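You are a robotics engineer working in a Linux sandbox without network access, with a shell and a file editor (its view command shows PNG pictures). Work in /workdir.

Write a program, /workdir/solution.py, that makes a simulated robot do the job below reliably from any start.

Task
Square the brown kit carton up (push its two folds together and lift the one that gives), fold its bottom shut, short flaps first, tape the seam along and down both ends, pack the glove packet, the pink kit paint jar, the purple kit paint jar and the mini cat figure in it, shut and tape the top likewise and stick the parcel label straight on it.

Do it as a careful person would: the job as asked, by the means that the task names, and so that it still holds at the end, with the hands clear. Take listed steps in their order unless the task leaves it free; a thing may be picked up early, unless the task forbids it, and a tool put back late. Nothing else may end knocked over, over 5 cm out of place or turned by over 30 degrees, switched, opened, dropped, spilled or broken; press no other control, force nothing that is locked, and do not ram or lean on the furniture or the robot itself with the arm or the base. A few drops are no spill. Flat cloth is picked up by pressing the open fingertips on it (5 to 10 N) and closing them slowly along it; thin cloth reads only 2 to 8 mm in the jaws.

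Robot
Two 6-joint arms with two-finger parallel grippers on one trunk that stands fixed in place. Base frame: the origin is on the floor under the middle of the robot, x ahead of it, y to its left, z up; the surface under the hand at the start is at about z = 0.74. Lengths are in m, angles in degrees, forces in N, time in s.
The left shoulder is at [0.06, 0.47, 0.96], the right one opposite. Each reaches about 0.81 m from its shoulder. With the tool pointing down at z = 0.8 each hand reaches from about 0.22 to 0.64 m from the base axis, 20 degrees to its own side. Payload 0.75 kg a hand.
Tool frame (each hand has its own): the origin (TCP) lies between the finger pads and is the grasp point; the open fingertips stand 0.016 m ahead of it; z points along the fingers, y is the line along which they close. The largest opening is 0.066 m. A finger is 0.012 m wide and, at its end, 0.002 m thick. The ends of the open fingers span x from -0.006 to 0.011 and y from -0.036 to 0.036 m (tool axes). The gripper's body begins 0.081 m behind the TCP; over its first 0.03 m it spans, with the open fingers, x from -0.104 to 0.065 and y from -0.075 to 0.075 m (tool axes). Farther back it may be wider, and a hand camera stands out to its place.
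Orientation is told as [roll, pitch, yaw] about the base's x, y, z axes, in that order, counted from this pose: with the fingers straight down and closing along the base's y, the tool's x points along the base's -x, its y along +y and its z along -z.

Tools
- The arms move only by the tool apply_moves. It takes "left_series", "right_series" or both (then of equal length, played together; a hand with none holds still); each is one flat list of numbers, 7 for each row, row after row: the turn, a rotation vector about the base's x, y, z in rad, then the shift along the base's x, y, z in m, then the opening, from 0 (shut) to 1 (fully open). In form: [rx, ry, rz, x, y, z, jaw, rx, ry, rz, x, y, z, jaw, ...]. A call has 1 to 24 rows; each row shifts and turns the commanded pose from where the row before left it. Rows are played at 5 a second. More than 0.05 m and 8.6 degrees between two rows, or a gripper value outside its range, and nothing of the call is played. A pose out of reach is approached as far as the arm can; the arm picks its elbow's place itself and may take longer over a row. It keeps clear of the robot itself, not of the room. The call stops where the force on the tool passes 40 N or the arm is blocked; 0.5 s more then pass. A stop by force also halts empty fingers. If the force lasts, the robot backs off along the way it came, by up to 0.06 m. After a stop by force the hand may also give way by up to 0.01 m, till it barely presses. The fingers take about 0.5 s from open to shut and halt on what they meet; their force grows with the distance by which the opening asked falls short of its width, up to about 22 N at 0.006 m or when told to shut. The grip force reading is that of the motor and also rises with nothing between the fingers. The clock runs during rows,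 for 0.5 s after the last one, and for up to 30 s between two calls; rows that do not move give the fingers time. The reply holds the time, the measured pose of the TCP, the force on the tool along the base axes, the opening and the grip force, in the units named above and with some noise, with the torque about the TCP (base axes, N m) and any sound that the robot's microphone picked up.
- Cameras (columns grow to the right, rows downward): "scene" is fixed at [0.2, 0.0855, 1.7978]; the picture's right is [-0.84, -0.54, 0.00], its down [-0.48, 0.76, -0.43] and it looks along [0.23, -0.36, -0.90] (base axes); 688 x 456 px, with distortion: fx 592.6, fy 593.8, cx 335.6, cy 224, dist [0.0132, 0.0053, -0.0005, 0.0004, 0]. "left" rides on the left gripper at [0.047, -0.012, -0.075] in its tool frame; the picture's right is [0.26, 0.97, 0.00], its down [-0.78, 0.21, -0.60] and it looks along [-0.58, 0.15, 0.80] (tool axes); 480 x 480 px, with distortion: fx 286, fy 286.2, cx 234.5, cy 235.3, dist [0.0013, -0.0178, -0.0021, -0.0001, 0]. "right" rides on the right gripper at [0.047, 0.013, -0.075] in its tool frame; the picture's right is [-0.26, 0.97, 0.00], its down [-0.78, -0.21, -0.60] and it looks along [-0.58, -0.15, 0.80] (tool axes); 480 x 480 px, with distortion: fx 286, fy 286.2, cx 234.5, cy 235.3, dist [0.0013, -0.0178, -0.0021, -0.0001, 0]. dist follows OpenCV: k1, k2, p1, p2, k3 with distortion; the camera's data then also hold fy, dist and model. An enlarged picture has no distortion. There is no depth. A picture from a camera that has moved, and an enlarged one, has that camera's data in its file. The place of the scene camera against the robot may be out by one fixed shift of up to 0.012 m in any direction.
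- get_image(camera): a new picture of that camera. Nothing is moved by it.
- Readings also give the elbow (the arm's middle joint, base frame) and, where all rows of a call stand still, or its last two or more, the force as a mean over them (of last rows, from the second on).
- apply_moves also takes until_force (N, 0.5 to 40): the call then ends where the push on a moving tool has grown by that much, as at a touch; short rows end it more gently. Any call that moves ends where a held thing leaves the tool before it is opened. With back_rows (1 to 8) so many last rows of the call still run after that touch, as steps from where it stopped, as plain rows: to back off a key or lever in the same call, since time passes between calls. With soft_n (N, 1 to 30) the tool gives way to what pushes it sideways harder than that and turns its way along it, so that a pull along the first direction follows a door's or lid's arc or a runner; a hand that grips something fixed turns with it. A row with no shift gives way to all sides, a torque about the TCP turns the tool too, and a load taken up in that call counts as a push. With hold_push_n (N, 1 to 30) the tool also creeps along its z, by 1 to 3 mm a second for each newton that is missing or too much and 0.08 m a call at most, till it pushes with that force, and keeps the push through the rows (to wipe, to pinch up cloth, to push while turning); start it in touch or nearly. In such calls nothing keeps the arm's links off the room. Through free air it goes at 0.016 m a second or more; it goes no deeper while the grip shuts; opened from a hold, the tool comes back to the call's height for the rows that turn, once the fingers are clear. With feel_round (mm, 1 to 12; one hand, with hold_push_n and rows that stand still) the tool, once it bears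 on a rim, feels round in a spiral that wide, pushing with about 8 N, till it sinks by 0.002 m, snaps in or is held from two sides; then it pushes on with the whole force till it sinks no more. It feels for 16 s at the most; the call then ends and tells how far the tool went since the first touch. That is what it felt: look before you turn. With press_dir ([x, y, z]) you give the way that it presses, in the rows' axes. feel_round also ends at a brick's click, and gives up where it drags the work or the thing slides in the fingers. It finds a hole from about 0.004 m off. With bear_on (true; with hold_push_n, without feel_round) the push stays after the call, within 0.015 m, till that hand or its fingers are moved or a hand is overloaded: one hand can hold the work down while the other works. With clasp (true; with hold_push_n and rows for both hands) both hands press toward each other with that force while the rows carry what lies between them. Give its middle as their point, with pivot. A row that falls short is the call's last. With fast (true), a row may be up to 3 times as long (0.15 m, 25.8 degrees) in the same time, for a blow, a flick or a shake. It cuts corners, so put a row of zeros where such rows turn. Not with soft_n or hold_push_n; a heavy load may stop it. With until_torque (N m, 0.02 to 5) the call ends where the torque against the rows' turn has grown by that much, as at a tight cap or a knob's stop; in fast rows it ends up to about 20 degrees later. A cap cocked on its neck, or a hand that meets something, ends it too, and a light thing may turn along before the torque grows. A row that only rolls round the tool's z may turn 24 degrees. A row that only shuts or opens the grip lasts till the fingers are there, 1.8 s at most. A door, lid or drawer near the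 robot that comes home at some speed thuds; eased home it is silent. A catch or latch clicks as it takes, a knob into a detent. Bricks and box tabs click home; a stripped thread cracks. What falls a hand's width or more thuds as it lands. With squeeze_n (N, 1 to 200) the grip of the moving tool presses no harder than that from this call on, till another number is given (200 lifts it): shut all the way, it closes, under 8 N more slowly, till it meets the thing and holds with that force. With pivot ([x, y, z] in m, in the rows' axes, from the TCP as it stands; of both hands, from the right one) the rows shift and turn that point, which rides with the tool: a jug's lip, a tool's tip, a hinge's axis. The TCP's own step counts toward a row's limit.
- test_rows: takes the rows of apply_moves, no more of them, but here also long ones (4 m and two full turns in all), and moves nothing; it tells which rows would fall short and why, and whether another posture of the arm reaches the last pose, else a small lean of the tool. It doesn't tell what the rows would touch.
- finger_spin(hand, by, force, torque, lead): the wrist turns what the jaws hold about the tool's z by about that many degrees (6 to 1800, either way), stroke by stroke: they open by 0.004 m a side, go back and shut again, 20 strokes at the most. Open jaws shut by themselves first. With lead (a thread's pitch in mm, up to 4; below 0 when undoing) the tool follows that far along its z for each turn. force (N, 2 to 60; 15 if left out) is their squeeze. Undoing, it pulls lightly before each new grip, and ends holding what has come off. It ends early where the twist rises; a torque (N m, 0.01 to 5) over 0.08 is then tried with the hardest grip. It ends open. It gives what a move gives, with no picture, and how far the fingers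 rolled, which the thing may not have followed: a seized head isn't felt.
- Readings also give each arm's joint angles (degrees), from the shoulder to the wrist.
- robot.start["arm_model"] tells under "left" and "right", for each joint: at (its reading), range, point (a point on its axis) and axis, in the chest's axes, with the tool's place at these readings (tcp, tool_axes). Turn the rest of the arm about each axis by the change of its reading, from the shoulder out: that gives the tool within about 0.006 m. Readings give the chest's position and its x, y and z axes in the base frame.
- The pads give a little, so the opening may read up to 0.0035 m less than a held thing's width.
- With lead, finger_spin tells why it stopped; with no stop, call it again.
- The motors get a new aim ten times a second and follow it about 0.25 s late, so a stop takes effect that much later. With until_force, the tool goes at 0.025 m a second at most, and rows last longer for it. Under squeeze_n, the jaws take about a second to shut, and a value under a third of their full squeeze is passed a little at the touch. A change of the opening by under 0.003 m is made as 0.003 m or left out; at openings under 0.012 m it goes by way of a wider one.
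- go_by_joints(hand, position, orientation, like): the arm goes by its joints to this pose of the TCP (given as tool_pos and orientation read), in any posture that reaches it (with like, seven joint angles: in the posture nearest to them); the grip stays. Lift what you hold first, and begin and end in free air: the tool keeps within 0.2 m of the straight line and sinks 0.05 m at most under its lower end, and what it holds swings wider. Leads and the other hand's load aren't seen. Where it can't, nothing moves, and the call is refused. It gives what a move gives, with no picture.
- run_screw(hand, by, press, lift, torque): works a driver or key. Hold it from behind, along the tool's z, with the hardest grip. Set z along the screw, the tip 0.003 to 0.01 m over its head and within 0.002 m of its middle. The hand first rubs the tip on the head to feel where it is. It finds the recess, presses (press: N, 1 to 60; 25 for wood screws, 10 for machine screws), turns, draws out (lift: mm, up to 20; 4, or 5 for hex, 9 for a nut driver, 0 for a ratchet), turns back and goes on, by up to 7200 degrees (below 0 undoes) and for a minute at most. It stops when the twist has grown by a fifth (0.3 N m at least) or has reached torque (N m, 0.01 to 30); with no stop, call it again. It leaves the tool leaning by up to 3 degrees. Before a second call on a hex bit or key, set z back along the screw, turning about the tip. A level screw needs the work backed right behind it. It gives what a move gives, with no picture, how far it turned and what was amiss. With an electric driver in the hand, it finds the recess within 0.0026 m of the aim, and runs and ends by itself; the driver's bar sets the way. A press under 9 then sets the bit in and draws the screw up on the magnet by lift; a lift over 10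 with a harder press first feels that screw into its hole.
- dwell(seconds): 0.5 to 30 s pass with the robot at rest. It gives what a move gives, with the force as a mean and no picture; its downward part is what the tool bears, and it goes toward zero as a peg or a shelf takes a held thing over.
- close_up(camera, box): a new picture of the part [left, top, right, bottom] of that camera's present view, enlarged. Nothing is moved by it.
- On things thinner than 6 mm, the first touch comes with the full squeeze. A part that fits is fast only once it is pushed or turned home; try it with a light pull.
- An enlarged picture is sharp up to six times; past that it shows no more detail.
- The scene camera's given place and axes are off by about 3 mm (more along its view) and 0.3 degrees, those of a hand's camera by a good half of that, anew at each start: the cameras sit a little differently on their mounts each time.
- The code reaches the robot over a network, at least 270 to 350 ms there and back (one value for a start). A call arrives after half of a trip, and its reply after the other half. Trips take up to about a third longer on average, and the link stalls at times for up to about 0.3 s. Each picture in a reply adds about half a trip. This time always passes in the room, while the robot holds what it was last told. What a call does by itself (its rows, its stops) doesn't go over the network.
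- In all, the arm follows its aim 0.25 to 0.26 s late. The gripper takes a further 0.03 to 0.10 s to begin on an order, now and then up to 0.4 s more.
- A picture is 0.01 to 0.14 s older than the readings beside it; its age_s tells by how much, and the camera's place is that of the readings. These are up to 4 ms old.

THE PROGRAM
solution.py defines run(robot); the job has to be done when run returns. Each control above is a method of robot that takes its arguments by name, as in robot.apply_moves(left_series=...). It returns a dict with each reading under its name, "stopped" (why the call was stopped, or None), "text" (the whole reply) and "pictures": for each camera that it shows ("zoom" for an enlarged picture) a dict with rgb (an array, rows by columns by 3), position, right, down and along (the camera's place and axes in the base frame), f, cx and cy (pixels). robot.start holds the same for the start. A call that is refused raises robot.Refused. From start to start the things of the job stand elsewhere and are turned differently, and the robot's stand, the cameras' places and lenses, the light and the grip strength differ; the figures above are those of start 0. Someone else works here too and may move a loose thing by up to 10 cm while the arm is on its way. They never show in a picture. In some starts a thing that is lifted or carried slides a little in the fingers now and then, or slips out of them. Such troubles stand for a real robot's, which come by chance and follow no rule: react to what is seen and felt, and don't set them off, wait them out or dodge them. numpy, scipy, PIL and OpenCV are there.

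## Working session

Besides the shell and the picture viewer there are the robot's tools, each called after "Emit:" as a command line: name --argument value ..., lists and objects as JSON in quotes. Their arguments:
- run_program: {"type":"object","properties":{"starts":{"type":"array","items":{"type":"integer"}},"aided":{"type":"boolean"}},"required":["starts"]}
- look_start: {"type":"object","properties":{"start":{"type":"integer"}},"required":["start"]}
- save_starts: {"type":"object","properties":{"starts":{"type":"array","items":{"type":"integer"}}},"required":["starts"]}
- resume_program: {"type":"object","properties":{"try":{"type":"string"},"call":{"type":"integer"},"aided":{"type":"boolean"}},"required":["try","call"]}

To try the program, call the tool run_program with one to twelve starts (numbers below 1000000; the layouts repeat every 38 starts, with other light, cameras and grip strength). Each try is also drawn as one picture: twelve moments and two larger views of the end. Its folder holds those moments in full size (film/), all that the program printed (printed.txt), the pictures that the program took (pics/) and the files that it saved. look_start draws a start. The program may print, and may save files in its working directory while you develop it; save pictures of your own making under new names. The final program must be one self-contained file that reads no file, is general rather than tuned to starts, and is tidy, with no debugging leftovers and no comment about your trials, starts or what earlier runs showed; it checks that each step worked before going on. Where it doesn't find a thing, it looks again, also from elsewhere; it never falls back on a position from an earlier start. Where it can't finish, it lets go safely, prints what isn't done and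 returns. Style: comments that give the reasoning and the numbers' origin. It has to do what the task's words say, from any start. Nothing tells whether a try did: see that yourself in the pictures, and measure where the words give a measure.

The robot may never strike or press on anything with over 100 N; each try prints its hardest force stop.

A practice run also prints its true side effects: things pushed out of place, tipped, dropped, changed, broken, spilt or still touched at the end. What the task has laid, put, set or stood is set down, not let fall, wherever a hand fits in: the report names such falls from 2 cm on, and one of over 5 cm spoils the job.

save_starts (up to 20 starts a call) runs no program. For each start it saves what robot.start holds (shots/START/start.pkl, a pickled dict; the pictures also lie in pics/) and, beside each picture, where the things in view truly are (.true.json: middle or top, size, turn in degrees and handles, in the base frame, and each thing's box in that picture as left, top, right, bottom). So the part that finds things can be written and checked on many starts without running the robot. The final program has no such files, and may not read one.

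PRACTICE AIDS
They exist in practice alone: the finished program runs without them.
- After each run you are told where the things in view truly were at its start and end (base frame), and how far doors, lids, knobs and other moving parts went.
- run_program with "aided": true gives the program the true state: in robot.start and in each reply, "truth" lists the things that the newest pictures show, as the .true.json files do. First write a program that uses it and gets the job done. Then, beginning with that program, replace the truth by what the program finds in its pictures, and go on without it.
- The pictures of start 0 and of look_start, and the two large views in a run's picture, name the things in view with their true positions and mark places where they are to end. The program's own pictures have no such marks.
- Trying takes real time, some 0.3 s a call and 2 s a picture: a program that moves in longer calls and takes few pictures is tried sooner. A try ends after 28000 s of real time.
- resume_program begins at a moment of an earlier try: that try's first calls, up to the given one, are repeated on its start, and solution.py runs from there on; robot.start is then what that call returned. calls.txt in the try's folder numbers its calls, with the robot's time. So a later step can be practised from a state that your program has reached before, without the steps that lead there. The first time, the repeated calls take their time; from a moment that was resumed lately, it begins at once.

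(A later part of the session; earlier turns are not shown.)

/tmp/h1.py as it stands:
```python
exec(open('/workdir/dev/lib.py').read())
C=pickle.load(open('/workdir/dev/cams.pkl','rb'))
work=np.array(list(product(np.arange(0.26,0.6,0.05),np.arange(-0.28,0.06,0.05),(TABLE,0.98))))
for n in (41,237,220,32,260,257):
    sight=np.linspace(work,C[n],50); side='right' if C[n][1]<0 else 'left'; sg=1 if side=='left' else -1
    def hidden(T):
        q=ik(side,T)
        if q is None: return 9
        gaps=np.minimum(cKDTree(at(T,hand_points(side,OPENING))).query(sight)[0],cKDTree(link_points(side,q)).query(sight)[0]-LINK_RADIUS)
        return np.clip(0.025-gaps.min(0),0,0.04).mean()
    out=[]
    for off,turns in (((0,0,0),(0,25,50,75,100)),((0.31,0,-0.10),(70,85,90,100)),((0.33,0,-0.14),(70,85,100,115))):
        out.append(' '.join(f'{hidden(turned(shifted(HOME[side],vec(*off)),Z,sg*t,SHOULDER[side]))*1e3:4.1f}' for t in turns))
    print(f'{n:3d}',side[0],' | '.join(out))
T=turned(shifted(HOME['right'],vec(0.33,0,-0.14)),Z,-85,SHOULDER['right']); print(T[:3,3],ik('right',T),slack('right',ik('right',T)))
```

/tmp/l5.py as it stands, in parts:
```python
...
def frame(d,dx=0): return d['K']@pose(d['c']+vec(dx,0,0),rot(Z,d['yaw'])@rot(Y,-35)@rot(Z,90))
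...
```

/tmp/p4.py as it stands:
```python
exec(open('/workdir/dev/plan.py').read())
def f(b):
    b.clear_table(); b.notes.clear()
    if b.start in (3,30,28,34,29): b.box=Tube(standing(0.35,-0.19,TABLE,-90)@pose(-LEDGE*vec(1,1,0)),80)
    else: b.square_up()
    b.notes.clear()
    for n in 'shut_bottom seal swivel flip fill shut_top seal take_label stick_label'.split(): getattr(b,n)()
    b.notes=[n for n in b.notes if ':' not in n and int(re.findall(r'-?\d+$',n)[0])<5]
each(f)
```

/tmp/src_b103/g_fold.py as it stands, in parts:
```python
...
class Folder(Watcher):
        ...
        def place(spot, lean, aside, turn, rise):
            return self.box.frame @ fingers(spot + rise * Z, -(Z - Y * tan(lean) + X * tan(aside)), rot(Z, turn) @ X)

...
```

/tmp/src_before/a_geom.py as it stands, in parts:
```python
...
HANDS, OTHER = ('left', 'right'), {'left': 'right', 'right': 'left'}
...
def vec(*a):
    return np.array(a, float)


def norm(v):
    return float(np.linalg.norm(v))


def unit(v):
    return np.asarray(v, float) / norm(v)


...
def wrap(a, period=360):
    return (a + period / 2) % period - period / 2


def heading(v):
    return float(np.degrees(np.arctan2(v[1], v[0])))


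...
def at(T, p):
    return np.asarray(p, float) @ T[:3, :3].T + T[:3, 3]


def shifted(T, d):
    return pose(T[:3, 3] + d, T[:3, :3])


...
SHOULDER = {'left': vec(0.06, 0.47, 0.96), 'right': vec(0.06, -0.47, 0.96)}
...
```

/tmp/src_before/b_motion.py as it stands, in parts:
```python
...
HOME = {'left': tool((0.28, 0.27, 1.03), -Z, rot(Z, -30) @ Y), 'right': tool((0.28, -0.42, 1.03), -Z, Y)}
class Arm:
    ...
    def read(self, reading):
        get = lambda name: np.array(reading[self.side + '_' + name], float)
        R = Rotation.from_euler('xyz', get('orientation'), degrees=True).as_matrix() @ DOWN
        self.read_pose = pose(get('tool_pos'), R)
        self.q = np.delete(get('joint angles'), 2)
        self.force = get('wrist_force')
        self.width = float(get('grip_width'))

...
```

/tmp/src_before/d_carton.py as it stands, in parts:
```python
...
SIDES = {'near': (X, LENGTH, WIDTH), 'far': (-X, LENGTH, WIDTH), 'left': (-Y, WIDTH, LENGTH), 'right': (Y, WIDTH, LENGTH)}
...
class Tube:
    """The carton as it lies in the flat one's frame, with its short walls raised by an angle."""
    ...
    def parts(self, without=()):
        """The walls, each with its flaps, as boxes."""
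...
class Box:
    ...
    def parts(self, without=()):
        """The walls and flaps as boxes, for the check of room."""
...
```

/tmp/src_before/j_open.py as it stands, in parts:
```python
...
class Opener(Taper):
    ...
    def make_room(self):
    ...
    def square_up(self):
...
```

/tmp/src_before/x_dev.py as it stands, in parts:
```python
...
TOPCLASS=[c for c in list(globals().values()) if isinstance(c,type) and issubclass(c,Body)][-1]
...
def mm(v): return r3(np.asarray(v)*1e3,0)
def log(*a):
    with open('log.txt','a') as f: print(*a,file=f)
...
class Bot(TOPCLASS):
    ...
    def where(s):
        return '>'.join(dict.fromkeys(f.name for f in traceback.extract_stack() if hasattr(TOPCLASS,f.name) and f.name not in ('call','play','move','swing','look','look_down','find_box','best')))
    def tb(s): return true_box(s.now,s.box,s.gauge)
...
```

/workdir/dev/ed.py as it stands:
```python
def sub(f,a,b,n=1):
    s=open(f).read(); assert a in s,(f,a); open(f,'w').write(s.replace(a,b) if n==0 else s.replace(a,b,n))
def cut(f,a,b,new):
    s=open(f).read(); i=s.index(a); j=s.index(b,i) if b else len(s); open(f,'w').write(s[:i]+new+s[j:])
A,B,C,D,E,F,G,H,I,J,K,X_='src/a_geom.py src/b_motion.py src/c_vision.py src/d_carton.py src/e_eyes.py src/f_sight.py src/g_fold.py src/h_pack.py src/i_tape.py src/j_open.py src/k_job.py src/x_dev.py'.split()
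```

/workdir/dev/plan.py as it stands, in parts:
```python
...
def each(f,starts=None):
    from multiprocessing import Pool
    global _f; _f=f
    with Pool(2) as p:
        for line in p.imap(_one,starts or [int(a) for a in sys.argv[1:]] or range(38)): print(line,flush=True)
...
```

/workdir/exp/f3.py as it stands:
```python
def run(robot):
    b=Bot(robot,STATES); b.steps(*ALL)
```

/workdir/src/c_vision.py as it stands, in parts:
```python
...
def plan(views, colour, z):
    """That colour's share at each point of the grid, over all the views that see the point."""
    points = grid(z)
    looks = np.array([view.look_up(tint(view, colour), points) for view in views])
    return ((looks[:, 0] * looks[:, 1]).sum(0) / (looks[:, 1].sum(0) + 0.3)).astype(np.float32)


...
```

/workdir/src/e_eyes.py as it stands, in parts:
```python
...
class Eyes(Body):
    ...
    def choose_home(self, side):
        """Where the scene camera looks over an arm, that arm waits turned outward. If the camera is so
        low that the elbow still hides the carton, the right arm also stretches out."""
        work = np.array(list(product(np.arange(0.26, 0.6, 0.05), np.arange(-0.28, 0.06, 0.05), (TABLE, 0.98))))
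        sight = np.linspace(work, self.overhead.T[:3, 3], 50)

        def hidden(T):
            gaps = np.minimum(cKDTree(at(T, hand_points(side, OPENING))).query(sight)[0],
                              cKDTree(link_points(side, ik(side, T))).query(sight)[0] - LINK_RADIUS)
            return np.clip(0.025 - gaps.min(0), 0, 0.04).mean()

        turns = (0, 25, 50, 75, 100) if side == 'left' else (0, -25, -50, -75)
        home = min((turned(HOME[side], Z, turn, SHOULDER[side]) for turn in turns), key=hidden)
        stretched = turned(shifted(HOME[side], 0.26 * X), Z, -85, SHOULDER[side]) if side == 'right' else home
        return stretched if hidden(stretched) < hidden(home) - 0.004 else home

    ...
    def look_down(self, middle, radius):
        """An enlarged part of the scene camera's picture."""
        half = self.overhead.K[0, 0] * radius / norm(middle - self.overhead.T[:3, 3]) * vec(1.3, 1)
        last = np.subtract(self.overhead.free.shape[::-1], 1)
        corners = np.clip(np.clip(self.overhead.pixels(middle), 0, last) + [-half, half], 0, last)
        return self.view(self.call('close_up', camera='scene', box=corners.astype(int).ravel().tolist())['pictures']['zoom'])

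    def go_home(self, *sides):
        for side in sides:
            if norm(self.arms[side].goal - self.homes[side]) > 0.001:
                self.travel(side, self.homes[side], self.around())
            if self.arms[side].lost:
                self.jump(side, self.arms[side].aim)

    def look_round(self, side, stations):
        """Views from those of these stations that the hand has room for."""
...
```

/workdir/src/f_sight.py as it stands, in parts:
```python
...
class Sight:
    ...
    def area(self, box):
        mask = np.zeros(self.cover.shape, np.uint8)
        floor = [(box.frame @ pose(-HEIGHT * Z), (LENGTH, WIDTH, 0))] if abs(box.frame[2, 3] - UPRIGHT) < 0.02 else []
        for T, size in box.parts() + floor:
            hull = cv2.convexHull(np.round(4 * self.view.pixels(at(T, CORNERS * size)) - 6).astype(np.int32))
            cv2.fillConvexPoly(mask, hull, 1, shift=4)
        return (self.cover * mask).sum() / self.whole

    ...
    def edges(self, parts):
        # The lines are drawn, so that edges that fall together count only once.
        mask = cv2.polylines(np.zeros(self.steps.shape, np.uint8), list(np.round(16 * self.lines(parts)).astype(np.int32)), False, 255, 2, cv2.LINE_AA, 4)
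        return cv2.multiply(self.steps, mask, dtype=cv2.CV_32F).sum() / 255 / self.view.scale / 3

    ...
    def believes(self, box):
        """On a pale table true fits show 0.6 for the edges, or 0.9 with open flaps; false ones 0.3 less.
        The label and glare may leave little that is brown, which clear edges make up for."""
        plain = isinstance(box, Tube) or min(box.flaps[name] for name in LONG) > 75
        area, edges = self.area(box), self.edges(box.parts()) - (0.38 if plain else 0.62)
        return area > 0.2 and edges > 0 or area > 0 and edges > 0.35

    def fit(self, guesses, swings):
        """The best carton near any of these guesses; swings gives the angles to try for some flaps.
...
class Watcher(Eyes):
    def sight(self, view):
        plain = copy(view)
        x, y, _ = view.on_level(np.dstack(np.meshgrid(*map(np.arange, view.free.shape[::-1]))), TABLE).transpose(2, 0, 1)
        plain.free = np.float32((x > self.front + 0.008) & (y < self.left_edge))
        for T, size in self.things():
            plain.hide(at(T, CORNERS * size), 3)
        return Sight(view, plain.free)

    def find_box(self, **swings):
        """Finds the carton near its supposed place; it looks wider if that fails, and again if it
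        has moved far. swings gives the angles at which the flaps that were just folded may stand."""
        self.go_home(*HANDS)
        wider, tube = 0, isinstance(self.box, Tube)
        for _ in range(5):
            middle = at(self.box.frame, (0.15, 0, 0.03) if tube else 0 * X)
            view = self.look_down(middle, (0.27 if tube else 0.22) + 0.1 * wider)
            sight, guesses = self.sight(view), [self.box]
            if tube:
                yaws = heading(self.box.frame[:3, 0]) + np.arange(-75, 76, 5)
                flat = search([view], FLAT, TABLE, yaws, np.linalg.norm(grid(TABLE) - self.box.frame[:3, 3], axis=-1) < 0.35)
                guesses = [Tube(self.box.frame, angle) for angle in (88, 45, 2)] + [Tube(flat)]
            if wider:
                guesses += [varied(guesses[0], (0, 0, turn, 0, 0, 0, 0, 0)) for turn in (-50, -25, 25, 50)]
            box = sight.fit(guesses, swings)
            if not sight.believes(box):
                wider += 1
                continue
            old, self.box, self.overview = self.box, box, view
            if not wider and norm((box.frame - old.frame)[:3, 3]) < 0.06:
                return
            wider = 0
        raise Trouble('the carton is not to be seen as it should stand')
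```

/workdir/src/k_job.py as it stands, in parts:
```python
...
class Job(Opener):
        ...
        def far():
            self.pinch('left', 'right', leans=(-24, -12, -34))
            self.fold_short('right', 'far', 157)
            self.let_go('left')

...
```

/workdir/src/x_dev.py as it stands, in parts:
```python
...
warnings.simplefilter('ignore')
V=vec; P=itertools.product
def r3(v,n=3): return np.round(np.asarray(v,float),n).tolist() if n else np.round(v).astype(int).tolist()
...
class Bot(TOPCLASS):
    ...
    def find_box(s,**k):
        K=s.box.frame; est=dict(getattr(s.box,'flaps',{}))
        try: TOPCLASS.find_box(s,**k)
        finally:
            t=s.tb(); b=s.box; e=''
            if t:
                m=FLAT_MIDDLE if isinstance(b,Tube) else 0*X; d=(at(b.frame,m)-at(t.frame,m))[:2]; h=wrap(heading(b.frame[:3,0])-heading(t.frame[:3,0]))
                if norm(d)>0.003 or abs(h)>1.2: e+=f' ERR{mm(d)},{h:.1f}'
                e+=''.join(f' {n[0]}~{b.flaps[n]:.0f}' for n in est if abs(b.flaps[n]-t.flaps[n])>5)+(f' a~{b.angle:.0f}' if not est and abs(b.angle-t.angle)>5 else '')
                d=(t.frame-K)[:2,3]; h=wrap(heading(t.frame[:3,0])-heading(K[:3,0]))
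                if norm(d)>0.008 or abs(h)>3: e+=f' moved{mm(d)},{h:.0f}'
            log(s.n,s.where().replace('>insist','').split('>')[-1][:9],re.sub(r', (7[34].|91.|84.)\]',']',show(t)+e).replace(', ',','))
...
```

```bash
cd /workdir && cat src/i_tape.py && cat dev/p4.py dev/plan.py dev/lib.py
```

```text
# ---------------------------------------------------------------- taping
# The gun's frame lies in the middle of its roll: x points to its head, and z is up as it lies
# on the table. Its measures are from close-ups. The fingers lean by 45 degrees, so that a
# longer part of their pads bears on the handle and the gun doesn't droop. The hand's camera is
# toward the roll: that way the wrist can turn the gun from one end of the carton to the other.

ROLLER, ROLLER_RADIUS, HANDLE = vec(0.105, -0.06, 0), 0.012, 0.022
GUN_HOLD = tool((-0.083, -0.0245, -0.01), X - Z, -Y)
GUN_HOLDS = [GUN_HOLD] + [turned(GUN_HOLD, Y, steeper) for steeper in (25, 45, 60)]
GUN_POINTS = np.vstack([ring + z * Z for z in (-0.029, 0, 0.029) for ring in (0.054 * RING, ROLLER + 0.012 * RING[::3])]
                       + [np.linspace((-0.06, y, z), (-0.187, y, z), 10) for y in (-0.035, -0.012) for z in (-0.015, 0.015)]
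                       + [np.linspace((0.04, -0.01, z), (0.094, -0.033, z), 5) for z in (-0.029, 0.029)])
# The faces that the tape runs over: where the roller's axle is at the end's upper edge or the
# seam's middle, the way along the face, and its outward normal.
END = -(LENGTH / 2 + BOARD + ROLLER_RADIUS) * X, Z, -X
SEAM = (BOARD + ROLLER_RADIUS) * Z, X, Z
# The loose tape between the roll and the roller, 48 mm wide, and the table on either side of it.
LOOSE_TAPE = [('orange', weight, np.vstack([np.linspace((0.07, -0.003, z), (0.11, -0.048, z), 15) for z in np.r_[zs, -zs]]))
              for weight, zs in ((1, np.arange(0.001, 0.024, 0.002)), (-1, np.arange(0.025, 0.04, 0.002)))]
# How far the hand is held off its aim against an end, at about 0.5 N to the millimetre, and how far
# aside it aims. The tape needs 3 N and takes within 14 mm of the middle, so further tries lie to either side.
END_TRIES = (0.01, -0.002), (0.012, -0.011), (0.012, 0.007), (0.014, -0.006)
UPRIGHT_GUN = 80  # at this slope the fingers are right over the roller
GUN_END, GUN_LENGTH = vec(-0.163, -0.0235, 0), 0.28  # a spot near the handle's end, and how far the head is from there


class Taper(Packer):
    gun_home = None  # where the gun has to go back to, while it is away from there
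    end_tries = 0  # how often the tape has failed to take on this end

    def gun_grip(self, place, holds=GUN_HOLDS):
        """The gun's pose once it is gripped there, and the first of these holds that is reached.
        The wrist has its stop where the gun points straight away from the shoulder. Such a gun is
        gripped a few degrees askew, and the jaws turn it."""
        def reached(grip):
            track = [self.right.joints_for(shifted(grip[0] @ grip[1], rise * Z), 0.005) for rise in (0.08, -0.005)]
            return all(q is not None and abs(q[3]) < 172 for q in track) and abs(track[0][3] - track[1][3]) < 90

        places = [turned(place, Z, turn, at(place, GUN_HOLD[:3, 3])) for turn in sorted(range(-12, 13), key=abs)]
        return next(filter(reached, ((place, hold) for hold in holds for place in places)), (place, holds[0]))

    def tip_gun(self):
        """A gun that stands on edge is pushed at the top of its roll, till it tips onto its plate."""
        place = self.places[GUN]
        top, out = place[:3, 3] + 0.034 * Z, place[:3, 2]
        outward = unit((top - SHOULDER['right']) * vec(1, 1, 0))

        def path(lean, turn):
            return [fingers(top + off * out + rise * Z, outward * sin(lean) - Z * cos(lean), rot(Z, turn) @ out)
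                    for off, rise in ((0.055, 0.08), (0.055, 0), (-0.035, 0), (-0.035, 0.06))]

        above, *push = path(*self.best('right', path, product((0, 15, 30), (0, 180, 90, 270)), self.around([GUN])))
        self.travel('right', above, self.around(), 0)
        self.settle('right')
        self.move({'right': push}, speed=0.05)
        self.places[GUN] = standing(*(top - 0.08 * out)[:2], TABLE + LOOKS[GUN][0], heading(place[:3, 0]))
        self.find_again(GUN)

    def turn_gun_over(self, goal):
        """A gun that lies upside down is lifted by the end of its handle, in a light grip that lets it
        swing down. It is then laid down on its other face, in an arc about its head."""
        def on_end(frame, lean, ahead=0.0, rise=0.0):
            return tool(at(frame, GUN_END + ahead * X) + rise * Z, frame[:3, 0] * sin(lean) - Z * cos(lean), frame[:3, 1])

        def lifting(lean, turn):
            place = turned(self.places[GUN], Z, turn, at(self.places[GUN], GUN_END))
            return [on_end(place, lean, rise=rise) for rise in (GUN_LENGTH + 0.03, 0.07, 0)]

        top, above, grip = lifting(*self.best('right', lifting, product((0, 15, -15, 30, -30), (0, 10, -10)), self.around([GUN]), 0.05))
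        self.travel('right', above, self.around(), 0.05)
        self.settle('right')
        if self.descend('right', grip):
            self.grip('right', 0, rest=3, squeeze_n=12)
        if abs(self.right.width - HANDLE) < 0.004 and self.move({'right': top}, speed=0.08) and self.right.width > 0.015:
            del self.places[GUN]
            self.right.load = np.vstack([0.06 * RING[::3] + depth * Z for depth in (0.12, 0.2, GUN_LENGTH)])
            with suppress(Trouble):
                self.travel('right', on_end(goal, 0, 0.1, GUN_LENGTH + 0.03), self.around())
                arc = [on_end(goal, min(45, 15 + slope), GUN_LENGTH * (1 - cos(slope)), GUN_LENGTH * sin(slope)) for slope in range(90, -1, -10)]
                self.move({'right': [shifted(arc[0], 0.03 * Z)] + arc}, speed=0.06, turn=20)
            self.right.load, self.places[GUN] = np.zeros((0, 3)), goal
        self.grip('right', 0.05, rest=2)
        self.back_off('right', by=0.07)
        self.find_again(GUN)

    def lift_gun(self):
        """Tries to take the gun where it is seen to lie. Gives its pose and the hold if that worked."""
        self.travel('right', shifted(np.matmul(*self.gun_grip(self.places[GUN])), 0.07 * Z), self.around([GUN]), 0.05)
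        self.settle('right')
        if self.check_place('right', GUN) is None:
            return None
        place, hold = self.gun_grip(self.places[GUN])
        T = place @ hold
        q = self.right.joints_for(T, 0.005)
        if q is None or abs(q[3] - self.right.aim[3]) > 90:  # the wrist has to go round the other way
            return None
        self.move({'right': shifted(T, 0.05 * Z)})
        self.settle('right')
        if self.descend('right', T):
            self.grip('right', 0.028, rest=1)
            self.grip('right', 0, rest=3, squeeze_n=200)
            if self.shift('right', 0.08 * Z) and abs(self.right.width - HANDLE) < 0.004:
                del self.places[GUN]
                self.hold, self.right.load = turned(hold, Y, -3), at(inv(hold), GUN_POINTS)
                return place, hold
            if self.right.width > 0.015:
                self.move({'right': T}, speed=0.05)
        self.grip('right', 0.05, rest=2)
        self.move({'right': shifted(T, 0.08 * Z)})
        return None

    def take_gun(self):
        """A gun that has come to lie with its handle far out is only reached with steeper fingers.
        It is then put back in its place first, and taken from there."""
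        home = self.places[GUN] if self.gun_home is None else self.gun_home
        if GUN not in self.places:  # it has slipped out of the fingers
            self.places[GUN] = self.gun_lost
            self.find_again(GUN)
        for _ in range(8):
            if self.places[GUN][2, 2] < -0.5:
                self.turn_gun_over(standing(0.47, -0.56, home[2, 3], -5))  # within easy reach, beside its place
            elif toppled(self.places[GUN]):
                self.tip_gun()
            place, hold = not toppled(self.places[GUN]) and self.lift_gun() or (None, None)
            if hold is GUN_HOLD:
                if self.gun_home is None:  # the small errors of putting it down must not add up
                    self.gun_home = self.gun_grip(home, [hold])[0] if norm((place - home)[:2, 3]) < 0.03 else place
                return
            if hold is not None:
                self.gun_home = self.gun_grip(home, [hold])[0]
                self.return_gun()
        raise Trouble('the tape gun cannot be picked up')

    def sight_gun(self):
        """The gun droops in the jaws by 1 to 6 degrees as it is lifted, and each degree takes its
        roller 3 mm aside. Held at the far end, it mostly shows that to the scene camera."""
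        view = self.look_down(at(self.right.tcp @ inv(self.hold), ROLLER), 0.12)
        for T, size in self.box.parts():  # the strip on the carton would pass for the gun's
            view.hide(at(T, CORNERS * size), 2)
        holds = [turned(GUN_HOLD, Y, droop) for droop in np.arange(-20, 10, 0.25)]
        scores, shares = np.transpose([likeness([view], LOOSE_TAPE, self.right.tcp @ inv(hold)) for hold in holds])
        if scores.max() > 0.5 and shares[scores.argmax()] > 0.4:
            self.hold = holds[scores.argmax()]
            self.right.load = at(inv(self.hold), GUN_POINTS)

    def check_gun(self):
        if self.right.width < 0.015:
            self.right.load = np.zeros((0, 3))
            place = self.right.tcp @ inv(self.hold)
            self.gun_lost = standing(*place[:2, 3], self.gun_home[2, 3], heading(place[:3, 0]))
            raise Trouble('the tape gun has slipped out of the fingers')

    def return_gun(self):
        T = self.gun_home @ self.hold
        self.travel('right', shifted(T, 0.07 * Z), self.around())
        self.check_gun()
        self.settle('right')
        self.move({'right': shifted(T, 0.012 * Z)}, speed=0.05)
        self.lower(['right'], 3, 0.012)
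        self.grip('right', 0.05, rest=2)
        self.right.load = np.zeros((0, 3))
        self.places[GUN], self.gun_home = self.gun_home, None
        self.shift('right', 0.07 * Z)

    def move_gun(self, place):
        self.gun_home = self.gun_grip(place, [GUN_HOLD])[0]
        self.insist(lambda: (self.take_gun(), self.return_gun()), lambda: self.gun_home is None, 'the tape gun cannot be moved')

    def withdraw(self):
        if len(self.right.load) and self.gun_home is not None:
            self.move({'right': shifted(self.right.tcp, 0.06 * Z)}, speed=0.06)
            self.let_go('left')
            self.go_home('left')
            self.return_gun()
        super().withdraw()

    def hold_seam(self):
        """Presses both long flaps shut near their near end, with one finger on each."""
        box, axes = self.box, self.box.frame[:3, :3]

        def tips(angle):
            return box.on_flap('left', angle, 0.058, -0.06), box.on_flap('right', angle, 0.058, 0.06)

        def place(lean, sign, angle, rise=0.0):
            return fingers(np.mean(tips(angle), 0) + rise * Z, -axes @ (Z + X * tan(lean)), sign * axes @ Y)

        way = self.best('left', lambda *way: [place(*way, 50, 0.03), place(*way, 90)],
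                        product((30, 40, 46), (1, -1)), self.around(SIDES), 0.05)
        self.travel('left', place(*way, 50, 0.03), self.around(), 0.064)
        self.settle('left')
        for angle, rise in ((53, 0), (65, 0), (78, 0), (90, 0), (90, -0.015)):
            self.move({'left': place(*way, angle, rise)}, speed=0.05, jaws={'left': norm(np.subtract(*tips(angle))) - 0.002})
        box.flaps.update(left=90, right=90)

    def gun_on(self, face, along, slope, off=0.0):
        """The tool's pose with the roller that far along a face and off it; slope is the angle by
        which the handle rises from the direction of the near end."""
        origin, way, out = face
        axle = origin + way * along + out * off
        # Low on a wall the gun has to be steeper: that keeps its roll 1 cm off the table.
        slope = min(slope, 120 + (at(self.box.frame, axle)[2] - TABLE) / 0.0021)
        handle = X * cos(slope) + Z * sin(slope)
        R = np.column_stack([-handle, np.cross(handle, Y), Y])
        return self.box.frame @ pose(axle - R @ ROLLER, R) @ self.hold

    def roll(self, face, along, slope, off):
        """Goes there, makes up for the lag along the face and gives the sounds that were heard."""
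        T = self.gun_on(face, along, slope, off)
        # Pressed down, the gun leans aside by a third as much, unseen by the motors.
        T = shifted(T, self.box.frame[:3, 1] * (self.aside + (face is SEAM) * min(off, 0) / 3))
        self.move({'right': shifted(T, self.extra)}, speed=0.06)
        self.check_gun()
        self.short = at(T @ inv(self.hold), ROLLER) - at(self.right.tcp @ inv(self.hold), ROLLER)
        out = self.box.frame[:3, :3] @ face[2]
        self.extra = self.extra + 0.6 * (self.short - out * (out @ self.short) * (off < 0.01))
        self.extra *= min(1, 0.015 / max(norm(self.extra), 1e-9))
        sounds, self.heard = self.heard, []
        return sounds

    def tape_up(self, slope):
        """Tapes up the end, which takes three rips, and round its edge."""
        width = self.right.width
        for _ in END_TRIES:
            bearing, self.aside = END_TRIES[self.end_tries % len(END_TRIES)]
            press, rips = bearing + 0.002, 0
            self.roll(END, -0.052, slope, 0.015)
            if self.right.width > width + 0.0006:  # the gun has twisted in the jaws, and has to be gripped anew
                break
            for along in np.r_[-0.052, -0.052, np.arange(-0.052, 0.035, 0.007)]:
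                for sound in self.roll(END, along, slope, -press):
                    rips = rips + 1 if sound == 'rip' else 0
                if rips >= 3:
                    self.roll(END, along + 0.02, slope, -press)
                    self.roll(END, along + 0.048, min(slope, 140), -0.008)
                    self.end_tries = 0
                    return
                press = np.clip(press + 0.7 * (bearing - self.short @ self.box.frame[:3, 0]), bearing - 0.003, bearing + 0.009)
            self.roll(END, 0.045, slope, 0.02)
            self.end_tries += 1
        raise Trouble('the tape does not stick to the end of the carton')

    def tape_seam(self, start, end):
        """Rolls along with the hand held 10 mm off its aim, which is 5 to 15 N. Where the tape snaps
        or stays silent, it goes back, aims aside and presses harder; such a patch has a snap of its own."""
        for patch, (bearing, aside) in enumerate(((0.01, 0), (0.012, -0.008), (0.013, 0.014))):
            good, press, self.aside = start, bearing - 0.002, self.aside + aside
            for along in np.r_[start, np.linspace(start, end, int((end - start) / 0.009) + 2)]:
                sounds = self.roll(SEAM, along, UPRIGHT_GUN, -press)
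                press = np.clip(press + 0.7 * (bearing + self.short[2]), bearing - 0.005, bearing + 0.006)
                if along > good + 0.04 or 'snap' in sounds and not (patch and along < start + 0.01):
                    break
                good = along if sounds else good
            else:
                return
            start = max(good - 0.035, -0.108)
            self.shift('right', 0.028 * Z)
            self.roll(SEAM, start, UPRIGHT_GUN, 0.012)
        raise Trouble('the tape does not stick to the seam')

    def tape(self):
        """Lays one strip up the far end and along the seam. Its way is checked by ear: it rips once
        for each 2 cm that stick, and snaps where it starts anew after a gap."""
        def room(slope):
            path = [self.gun_on(END, along, slope) for along in (0.02, -0.03, -0.055)]
            return self.rate('right', [path], self.things(), self.right.width, [self.homes['left']], 0.008)[0]

        # The flatter the gun points at the wall, the less the push turns it in the jaws.
        slope, self.extra = max((155, 149, 142, 135, 128, 121), key=room), np.zeros(3)
        self.travel('right', self.gun_on(END, -0.052, slope, 0.025), self.around())
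        self.check_gun()
        self.settle('right')
        self.sight_gun()
        self.hold_seam()
        self.heard = []
        self.tape_up(slope)
        self.roll(SEAM, -0.1, 110, 0.025)
        self.roll(SEAM, -0.099, UPRIGHT_GUN, 0.012)
        self.tape_seam(-0.099, -0.01)
        # The tape and the roller now hold the flaps, and the left hand can give up the seam.
        self.back_off('left', by=0.05)
        self.go_home('left')
        self.tape_seam(-0.01, 0.1)
        self.shift('right', 0.045 * Z)  # the blade cuts the tape as the gun leaves

    def seam_taped(self):
        """A seam that has sprung open fits the picture better with its flaps ajar, by 0.35 or more; a shut
        one by 0.17 at the most. On the tape the board looks lighter or redder than beside it."""
        def band(*ys):
            points = [[(x, sign * y, BOARD) for x in np.linspace(-0.1, 0.08, 90)] for y in ys for sign in (1, -1)]
            colours, seen = self.overview.look_up(self.overview.colours, at(self.box.frame, np.array(points)))
            return (colours @ (1, 2, 0)).reshape(4, 9, 10).mean((0, 2)), seen.reshape(4, 9, 10).min((0, 2)) > 0.5

        sight, ajar = self.sight(self.overview), copy(self.box)
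        ajar.flaps = dict(ajar.flaps, left=53, right=53)
        ajar = sight.fit([ajar], {})
        if sight.score(ajar) > sight.score(self.box) + 0.26:
            self.box = ajar
        (on, seen), (beside, seen_too) = band(0.013, 0.017), band(0.032, 0.036)
        return min(self.box.flaps[name] for name in LONG) > 75 and ((on - beside)[seen & seen_too] < 0.03).sum() <= 1


exec(open('/workdir/dev/plan.py').read())
def f(b):
    b.make_room(); b.square_up(); b.notes.clear()
    for n in 'shut_bottom seal swivel flip fill shut_top seal take_label stick_label put_back'.split(): getattr(b,n)()
    b.notes=[n for n in b.notes if n[:2]=='L:' or ':' not in n and int(re.findall(r'-?\d+$',n)[0])<5]
each(f)
"""kinematic stand-in: Dry(start) has the true layout and perfect arms"""
exec(open('/workdir/dev/lib.py').read())
import sys,traceback,copy
DB=pickle.load(open('/workdir/dev/db.pkl','rb')); FRICTION[:]=0; SAG[:]=0
class Fake:
    class Refused(Exception): pass
    def __init__(s,start):
        s.start=pickle.load(open(f'/workdir/shots/{start}/start.pkl','rb')); s.rd=dict(s.start); s.n=s.rows=0; s.cmd={}; s.hold=0.002
        for h in HANDS: s.put(h,HOME[h]); s.start.update({k:v for k,v in s.rd.items() if k!='pictures'})
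    def put(s,h,T):
        q=ik(h,T); s.cmd[h]=T
        if q is not None: s.rd[h+'_joint angles']=list(np.insert(q,2,0))
        s.rd[h+'_tool_pos']=list(T[:3,3]); s.rd[h+'_orientation']=Rotation.from_matrix(T[:3,:3]@DOWN.T).as_euler('xyz',degrees=True)
    def reply(s): s.n+=1; return dict(s.rd,text='',stopped=None,pictures={})
    def apply_moves(s,left_series=None,right_series=None,**k):
        s.rows+=len(left_series or right_series)//7
        for h,r in (('left',left_series),('right',right_series)):
            if r:
                T=s.cmd[h]
                for row in np.reshape(r,(-1,7)): T=pose(T[:3,3]+row[3:6],Rotation.from_rotvec(row[:3]).as_matrix()@T[:3,:3])
                s.put(h,T); s.rd[h+'_grip_width']=max(row[6]*0.066,s.hold if 'squeeze_n' in k or s.rd[h+'_grip_width']==s.hold else 0)
        return s.reply()
    def __getattr__(s,n): return lambda **k:s.reply()
class Dry(TOPCLASS):
    def __init__(s,start):
        F=Fake(start); st=pickle.load(open(f'/workdir/shots/{start}/start.pkl','rb')); R=copy.copy(F.start)
        s.mk=None; F.start=st; TOPCLASS.__init__(s,F)
        for h in HANDS: s.arms[h].read(F.rd); s.arms[h].restart()
        d=DB[start]; s.places=dict(d['places']); s.box=Tube(d['flat']); s.front,s.left_edge=d['edges'] or (0.25,0.42)
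        s.places.setdefault(LEAFLET,standing(0.68,-0.25,TABLE,0)); s.places.setdefault(GUN,standing(0.52,-0.64,0.769,5)); s.notes=[]; s.start=start
    def ck(s,n): pass
    def lower(s,sides,*a,**k): return s.arms[list(sides)[0]].tcp[2,3]-0.006
    def pin_ledge(s,w,h): K=s.box.frame; TOPCLASS.pin_ledge(s,w,h); s.box.frame=K; return 0
    def roll(s,face,along,slope,off):
        TOPCLASS.roll(s,face,along,slope,off); return ['rip'] if off<0 else []
    def check_label(s): pass
    def aim_label(s): s.notes.append(f'L:{s.label_hold}')
    def sight_gun(s): return 1
    def match(s,*a,**k): return 0,None
    def look_down(s,*a): pass
    def seam_taped(s): return True
    def feel_table(s,*a): TOPCLASS.feel_table(s,*a); return 0
    def check_place(s,side,name): return np.eye(4)
    def report(s,t): raise
    def unbend(s,st,fl,*a):
        TOPCLASS.unbend(s,st,fl,*a)
    def check_pinch(s,side): pass
    def find_box(s,*a,**k): s.go_home(*HANDS); return True
    def find_again(s,name): raise Trouble('find again '+name)
    def rate(s,*a,**k): s.found=TOPCLASS.rate(s,*a,**k); return s.found
    def best(s,side,make,*a,**k):
        o=TOPCLASS.best(s,side,make,*a,**k); s.rate(side,[make(*o)],*a[1:4]); s.notes.append(f"{sys._getframe(1).f_code.co_name[:6]}.{side[0]}{s.found[0]*1e3:.0f}"); s.way=o; return o
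    def pick(s,side,name,T):
        s.robot.hold=SIZES[name][1]; s.notes.append(f"{side[0]}:{name[:3]}{np.degrees(np.arccos(min(1,-T[2,2]))):.0f}"); return TOPCLASS.pick(s,side,name,T)
    def take_gun(s): s.robot.hold=0.022; TOPCLASS.take_gun(s)
    def return_gun(s): TOPCLASS.return_gun(s); s.robot.hold=0.002
    def release(s,*a): s.robot.hold=0.002; return TOPCLASS.release(s,*a)
def each(f,starts=None):
    from multiprocessing import Pool
    global _f; _f=f
    with Pool(2) as p:
        for line in p.imap(_one,starts or [int(a) for a in sys.argv[1:]] or range(38)): print(line,flush=True)
def _one(start):
    b=Dry(start); t0=time.time()
    try: r=_f(b) or ''
    except Trouble as e: r=f'TROUBLE {e} in '+'>'.join(f.name for f in traceback.extract_tb(e.__traceback__)[2:])
    return f"{start} {' '.join(b.notes)} {r} [{b.robot.n} calls {b.robot.rows} rows {time.time()-t0:.0f}s]"
def why(b,side,path,boxes,width=0.0):
    arm=b.arms[side]; out=[]
    for T in path:
        q=arm.joints_for(T)
        if q is None: out.append('ik'); continue
        R=b.room(side,[],width); pts=at(T,R.points); g=[gap(pts,[x]) for x in boxes]; k=int(np.argmin(g))
        w=R.points[np.argmin([gap(p[None],[boxes[k]]) for p in pts])]
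        out.append(f"s{slack(side,q)*1e3:.0f} a{R.clearance(q)*1e3:.0f} g{g[k]*1e3:.0f}#{k-len(boxes)}{mm(w)} q{r3(q,0)}")
    return '\n   '.join(out)
def from_ck(run,name):
    b=Dry(int(run.split('start')[1])%38); st=thaw(pickle.load(open(f'/workdir/runs/{run}/ck_{name}.pkl','rb')))
    for k in ('box','places','front','left_edge','homes'): setattr(b,k,st[k])
    for h in HANDS:
        a=b.arms[h]; s=st['arms'][h]; a.zero,a.base=s.zero,s.base; b.robot.put(h,fk(h,s.aim)); b.robot.rd[h+'_grip_width']=s.width; a.read(b.robot.rd); a.restart(); a.jaw=s.jaw
    return b
import glob as _g
for _f in sorted(_g.glob('/workdir/src/[a-x]_*.py')): exec(compile(open(_f).read(),_f,'exec'))
np.set_printoptions(precision=3,suppress=True,linewidth=170)
exec(open('/workdir/dev/data.py').read())
```

```bash
cd /workdir && sed -n 1,45p src/g_fold.py && python3 - <<'EOF'
exec(open('dev/ed.py').read())
sub(E,"shifted(HOME[side], 0.26 * X), Z, -85","shifted(HOME[side], vec(0.31, 0, -0.1)), Z, -85")
sub(E,"hidden(home) - 0.004 else home","hidden(home) - 0.002 else home")
sub(F,'''    def find_box(self, **swings):
        """Finds the carton near its supposed place; it looks wider if that fails, and again if it
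        has moved far. swings gives the angles at which the flaps that were just folded may stand."""
        self.go_home(*HANDS)
        wider, tube = 0, isinstance(self.box, Tube)
        for _ in range(5):
            middle = at(self.box.frame, (0.15, 0, 0.03) if tube else 0 * X)
            view = self.look_down(middle, (0.27 if tube else 0.22) + 0.1 * wider)
''','''    def look_from_hand(self, side, point):
        """A view of that point from high over it, or None if the hand has no room there."""
        back = unit((SHOULDER[side] - point) * vec(1, 1, 0))
        for out in (0.08, 0.14, 0.2):
            for view in self.look_round(side, [((*(point + out * back)[:2], max(1.12, point[2] + 0.25)), (point - 0.04 * back)[:2], 0)]):
                self.go_home(side)
                return view
        return None

    def find_box(self, **swings):
        """Finds the carton near its supposed place. If that fails it looks wider, and then from each
        hand; it also looks again if the carton has moved far. swings gives the angles at which the
        flaps that were just folded may stand."""
        self.go_home(*HANDS)
        wider, tube = 0, isinstance(self.box, Tube)
        for _ in range(6):
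            middle = at(self.box.frame, (0.15, 0, 0.03) if tube else 0 * X)
            view = (wider in (2, 3) and self.look_from_hand(HANDS[wider - 2], middle)
                    or self.look_down(middle, (0.27 if tube else 0.22) + 0.1 * min(wider, 3)))
''')
sub(F,'''            if not wider and norm((box.frame - old.frame)[:3, 3]) < 0.06:
                return
            wider = 0
''','''            if (view.side or not wider) and norm((box.frame - old.frame)[:3, 3]) < 0.06:
                return
            wider = 0
''')
EOF
sed -n 1,80p src/c_vision.py
```

```text
# ---------------------------------------------------------------- folding
# A crease springs back by up to 58 degrees. A short flap therefore stays shut only if it has
# been pressed far into the carton; the long ones can't be, and are held until they are taped.

LONG = {'left': 'left', 'right': 'right'}  # which hand takes which flap
SHORT = {'left': 'near', 'right': 'far'}
PINCH = 0.044  # how far from its crease a flap is held
# Spots on the top at which the carton is slid: in the corners, where two walls bear, or near the
# edges of long flaps that stand half open.
CORNER_SPOTS, EDGE_SPOTS = ([vec(sx * x, sy * y, BOARD) for sx in (1, -1) for sy in (1, -1)] for x, y in ((0.095, 0.06), (0.097, 0.03)))
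LEFT_REACH = 0.61  # from the left shoulder, with the fingertip pointing down


class Folder(Watcher):
    def insist(self, step, done, fault, tries=3, **swings):
        """Does a step until the carton is seen to be as wanted. If the step breaks off, the hands
        let go, and it begins anew from what is then seen."""
        for _ in range(tries):
            if done():
                return
            try:
                step()
            except Trouble as trouble:
                self.report(f'Trying again, as {trouble}.')
                self.withdraw()
            self.find_box(**swings)
        if not done():
            raise Trouble(fault)

    def report(self, text):
        print(text)

    def withdraw(self):
        """Frees the empty hands from the carton, and puts the gun back."""
        for side, arm in self.arms.items():
            if not len(arm.load) and norm(arm.goal - self.homes[side]) > 0.001:
                self.let_go(side)

    def pinch(self, side, name, later=(), leans=(0, 12, -12, 24, -24, 34, -34, 44, -44), beside=None):
        """Takes a flap from above, in a way that allows the carton these later poses."""
        hinge = self.box.hinge(name, self.box.flaps[name])

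        def path(lean, tilt, sign):
            T = hinge @ pose((0, BOARD / 2, PINCH), rot(X, -tilt)) @ fingers(0 * X, tan(lean) * X - Z, sign * Y)
            return [shifted(T, 0.05 * hinge[:3, 2]), T] + [K @ inv(self.box.frame) @ T for K in self.way_through(later)]
# ---------------------------------------------------------------- cameras


def nudge(p, about=np.zeros(3)):
    """A small correction: a shift p[:3] in mm and a turn p[3:] in degrees about a point."""
    R = spin(p[3:])
    return pose(p[:3] / 1000 + about - R @ about, R)


def camera_pose(picture):
    axes = np.column_stack([picture[name] for name in ('right', 'down', 'along')])
    return pose(picture['position'], Rotation.from_matrix(axes).as_matrix())


class View:
    """A picture freed of distortion, with the camera's pose as the robot gave it."""

    def __init__(self, picture):
        f = picture['f']
        self.K = np.array([[f, 0, picture['cx']], [0, picture.get('fy', f), picture['cy']], [0, 0, 1]])
        rgb = np.asarray(picture['rgb'], np.uint8)
        if picture.get('dist') is not None:
            rgb = cv2.undistort(rgb, self.K, np.array(picture['dist'], float))
        self.rgb = rgb
        self.given = self.T = camera_pose(picture)
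        self.side = self.q = None  # the hand that carries the camera, and its arm's joint angles
        self.free = np.ones(rgb.shape[:2], np.float32)  # 0 where the robot hides the room
        self.colours = self.light = self.scale = None
        self.tints = {}

    def pixels(self, points, T=None):
        local = at(inv(self.T if T is None else T), points)
        return (local[..., :2] / np.maximum(local[..., 2:], 0.005)) * np.diag(self.K)[:2] + self.K[:2, 2]

    def rays(self, pixels):
        xy = (np.asarray(pixels, float) - self.K[:2, 2]) / np.diag(self.K)[:2]
        return np.concatenate([xy, np.ones(xy.shape[:-1] + (1,))], -1) @ self.T[:3, :3].T

    def on_level(self, pixels, z):
        rays = self.rays(pixels)
        return self.T[:3, 3] + rays * ((z - self.T[2, 3]) / rays[..., 2:])

    def hide(self, points, margin=6):
        """Marks the convex hull of these points as hidden."""
        hull = cv2.convexHull(np.clip(self.pixels(points), -3000, 3000).astype(np.int32))
        cv2.fillConvexPoly(self.free, hull, 0)
        cv2.polylines(self.free, [hull], True, 0, 2 * margin)

    def hide_balls(self, points, radius):
        depths = at(inv(self.T), points)[:, 2]
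        for pixel, depth in zip(np.clip(self.pixels(points), -3000, 3000).astype(int).tolist(), depths):
            if depth > radius + 0.01:
                cv2.circle(self.free, pixel, int(self.K[0, 0] * radius / depth) + 1, 0, -1)

    def look_up(self, image, points):
        """The image's values at these points, and how well each is seen, from 0 to 1."""
        pixels = self.pixels(points)
        return sample(image, pixels), sample(self.free, pixels)

    def balance(self):
        """Gives the colours as logarithms, relative to the grey table: brightness, red against
        green and blue against green. That takes out each camera's exposure and colour cast."""
        logs = np.log(cv2.GaussianBlur(np.float32(self.rgb), (0, 0), 0.7) + 6) @ np.float32([[1 / 3, 1, 0], [1 / 3, -1, -1], [1 / 3, 0, 1]])
        values, seen = self.look_up(logs, grid(TABLE)[24:-24:2, :-48:2])
        values = values[seen > 0.99] if (seen > 0.99).sum() > 50 else logs.reshape(-1, 3)
        grey = values[(np.abs(values[:, 1] - 0.02) < 0.16) & (np.abs(values[:, 2] + 0.06) < 0.16) & (values[:, 0] > 3.9)]
        self.colours = logs - np.median(grey if len(grey) > 20 else values, 0)
        self.light = self.colours[..., 0].copy()
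        self.scale = self.K[0, 0] / max(self.T[2, 3] - TABLE, 0.15) / 1.2  # pixels to a metre, roughly


def grid(z):
    """Points 4 mm apart on a level over the table, as far as the hands reach."""
    x, y = np.meshgrid(np.arange(0.152, 0.82, 0.004), np.arange(-0.84, 0.58, 0.004), indexing='ij')
    return np.stack([x, y, np.full_like(x, z)], -1)


def sample(image, pixels):
    """The image's values at pixels given as a table; 0 beyond its border."""
    pixels = np.asarray(pixels, np.float32)
```

```bash
cd /workdir && python3 - <<'EOF'
exec(open('dev/ed.py').read())
sub(F,'''                self.go_home(side)
                return view
''','''                view.scale = view.K[0, 0] / norm(view.T[:3, 3] - point) / 1.2  # the carton is much nearer than the table
                self.go_home(side)
                return view
''')
sub(X_,'''        K=s.box.frame; est=dict(getattr(s.box,'flaps',{}))
        try: TOPCLASS.find_box(s,**k)
''','''        K=s.box.frame; est=dict(getattr(s.box,'flaps',{})); s.fb=getattr(s,'fb',int(s.left.q[0]*100))+1
        if HANDTEST and s.fb%3==0: s.hand_test(HANDS[s.fb%2],k)
        try: TOPCLASS.find_box(s,**k)
''')
sub(X_,'''    def unbend(s,st,fl,*a):
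        t=s.tb();''','''    def hand_test(s,side,k):
        s.go_home(*HANDS); tube=isinstance(s.box,Tube); v=s.look_from_hand(side,at(s.box.frame,(0.15,0,0.03) if tube else 0*X))
        if not v: return log(s.n,'HAND',side,'no room')
        S=s.sight(v); G=[Tube(s.box.frame,a) for a in (88,45,2)] if tube else [s.box]; b=S.fit(G,k); t=s.tb()
        e=t and (mm((b.frame-t.frame)[:2,3]),round(wrap(heading(b.frame[:3,0])-heading(t.frame[:3,0])),1),round(b.angle-t.angle) if tube else [round(b.flaps[n]-t.flaps[n]) for n in SIDES])
        print(s.n,side[0],s.where().replace('>insist','').split('>')[-1][:9],S.believes(b),f'{S.area(b):.2f} {S.edges(b.parts()):.2f}',e,file=open('hand.txt','a'))
    def unbend(s,st,fl,*a):
        t=s.tb();''')
sub(X_,"V=vec; P=itertools.product","V=vec; P=itertools.product; HANDTEST=True")
EOF
cat > /tmp/d1.py <<'EOF'
exec(open('/workdir/dev/plan.py').read())
def f(b):
    out=[]
    b.look=lambda side: type('v',(),dict(K=np.eye(3),T=b.arms[side].tcp))()
    def fb(*a,**k):
        b.go_home(*HANDS); tube=isinstance(b.box,Tube)
        out.append(''.join(s[0] if b.look_from_hand(s,at(b.box.frame,(0.15,0,0.03) if tube else 0*X)) else '-' for s in HANDS))
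    b.find_box=fb
    b.make_room(); b.square_up()
    for n in 'shut_bottom seal swivel flip fill shut_top seal take_label stick_label put_back'.split(): getattr(b,n)()
    b.notes=out
each(f)
EOF
OMP_NUM_THREADS=1 python3 /tmp/d1.py 32 3 30 27; python3 /tmp/h1.py
```

```text
32 -r -r -r -r lr lr -r -r -r -r -r -r -r -r -r lr lr lr lr lr lr lr lr lr  [833 calls 5187 rows 30s]
3 -r -r -r -r lr lr -r -r -r -r -r -r -r lr lr lr lr lr lr lr lr lr lr lr  [844 calls 4259 rows 32s]
30 -r -r lr lr -r -r -r -r -r -r -r lr lr lr lr lr lr lr lr lr lr lr  [812 calls 4047 rows 32s]
27 -r -r -r -r lr lr -r -r -r -r -r -r -r lr lr lr lr lr lr lr lr lr lr lr  [781 calls 3876 rows 20s]
 41 r  7.5 11.9  6.8  0.1  0.0 |  0.0  0.0  0.0  0.0 |  0.0  0.0  0.0  0.0
237 r 13.8 18.3 19.0  9.2  0.0 |  1.9  0.0  0.0  0.0 |  0.4  0.0  0.0  0.0
220 r 18.6 20.1 19.7 20.6 13.8 |  2.1  0.6  0.3  0.1 |  0.5  0.1  0.0  0.0
 32 r  9.0 16.8 15.3  0.4  0.0 |  0.0  0.0  0.0  0.0 |  0.0  0.0  0.0  0.0
260 r 11.7 16.4  6.2  0.0  0.0 |  0.0  0.0  0.0  0.0 |  0.0  0.0  0.0  0.0
257 r 13.9 21.6 29.3 25.0  0.2 |  2.6  0.0  0.0  0.0 |  0.2  0.0  0.0  0.0
[ 0.158 -1.014  0.89 ] [-79.806  45.098  52.423   0.     82.479   5.194] 0.027637681899828626
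```

```bash
cd /workdir && python3 - <<'EOF'
exec(open('dev/ed.py').read())
sub(F,"HANDS[wider - 2], middle","HANDS[3 - wider], middle")
EOF
cat dev/mk.py dev/ov.sh dev/final.py; python3 dev/mk.py exp/f3.py && python3 -m py_compile solution.py && free -m
```

```text
"""mk.py exp/file.py [run_dir ckname]...: builds solution.py from src/[a-w]*.py + the dev helpers + an experiment"""
import sys,pickle,base64,glob,zlib
src=''.join(open(f).read() for f in sorted(glob.glob('src/[a-x]_*.py'))); S=[]
for run,ck in zip(sys.argv[2::2],sys.argv[3::2]):
    for d in sorted(glob.glob(f'runs/{run}')+glob.glob(f'runs/{run}_*')):
        for f in glob.glob(f'{d}/ck_{ck}.pkl'):
            S.append(pickle.load(open(f,'rb'))); print('resume',d,'call',S[-1]['n'])
src+=f'STATES=pickle.loads(zlib.decompress(base64.b64decode({base64.b64encode(zlib.compress(pickle.dumps(S)))!r})))\n'
open('solution.py','w').write(src+open(sys.argv[1]).read())
for d in runs/$1_start*; do echo "== $(basename $d) $(tail -1 $d/cks.txt)"; grep -E 'TROUBLE|ERROR|RETRY|!!|AGAIN|LABEL|WRONG|pushed|carry|ROOM' $d/log.txt | cut -c1-${2:-200}; done
import glob
head='''"""Makes up a flat carton, packs four things in it, tapes it and labels it.

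The hands first survey the table, and the errors of the arms and cameras are fitted to the flat
carton's outline. The carton is squared up and stood on its top flaps. Its bottom is folded shut
and taped, both hands turn it over, and it is packed, shut, taped and labelled. Each step is
checked by a picture, the jaws' opening or the tape's sound, and is repeated if it has failed.

The classes build on one another: Body moves the arms, Eyes and Watcher find the things and the
carton, Folder, Packer, Taper and Opener hold the skills, and Job puts them in order.
"""
'''
open('/workdir/solution.py','w').write(head+'\n\n\n'.join(open(f).read().strip('\n') for f in sorted(glob.glob('/workdir/src/[a-k]_*.py')))+'\n')
               total        used        free      shared  buff/cache   available
Mem:            3984         406        3282          13         545        3578
Swap:              0           0           0
```

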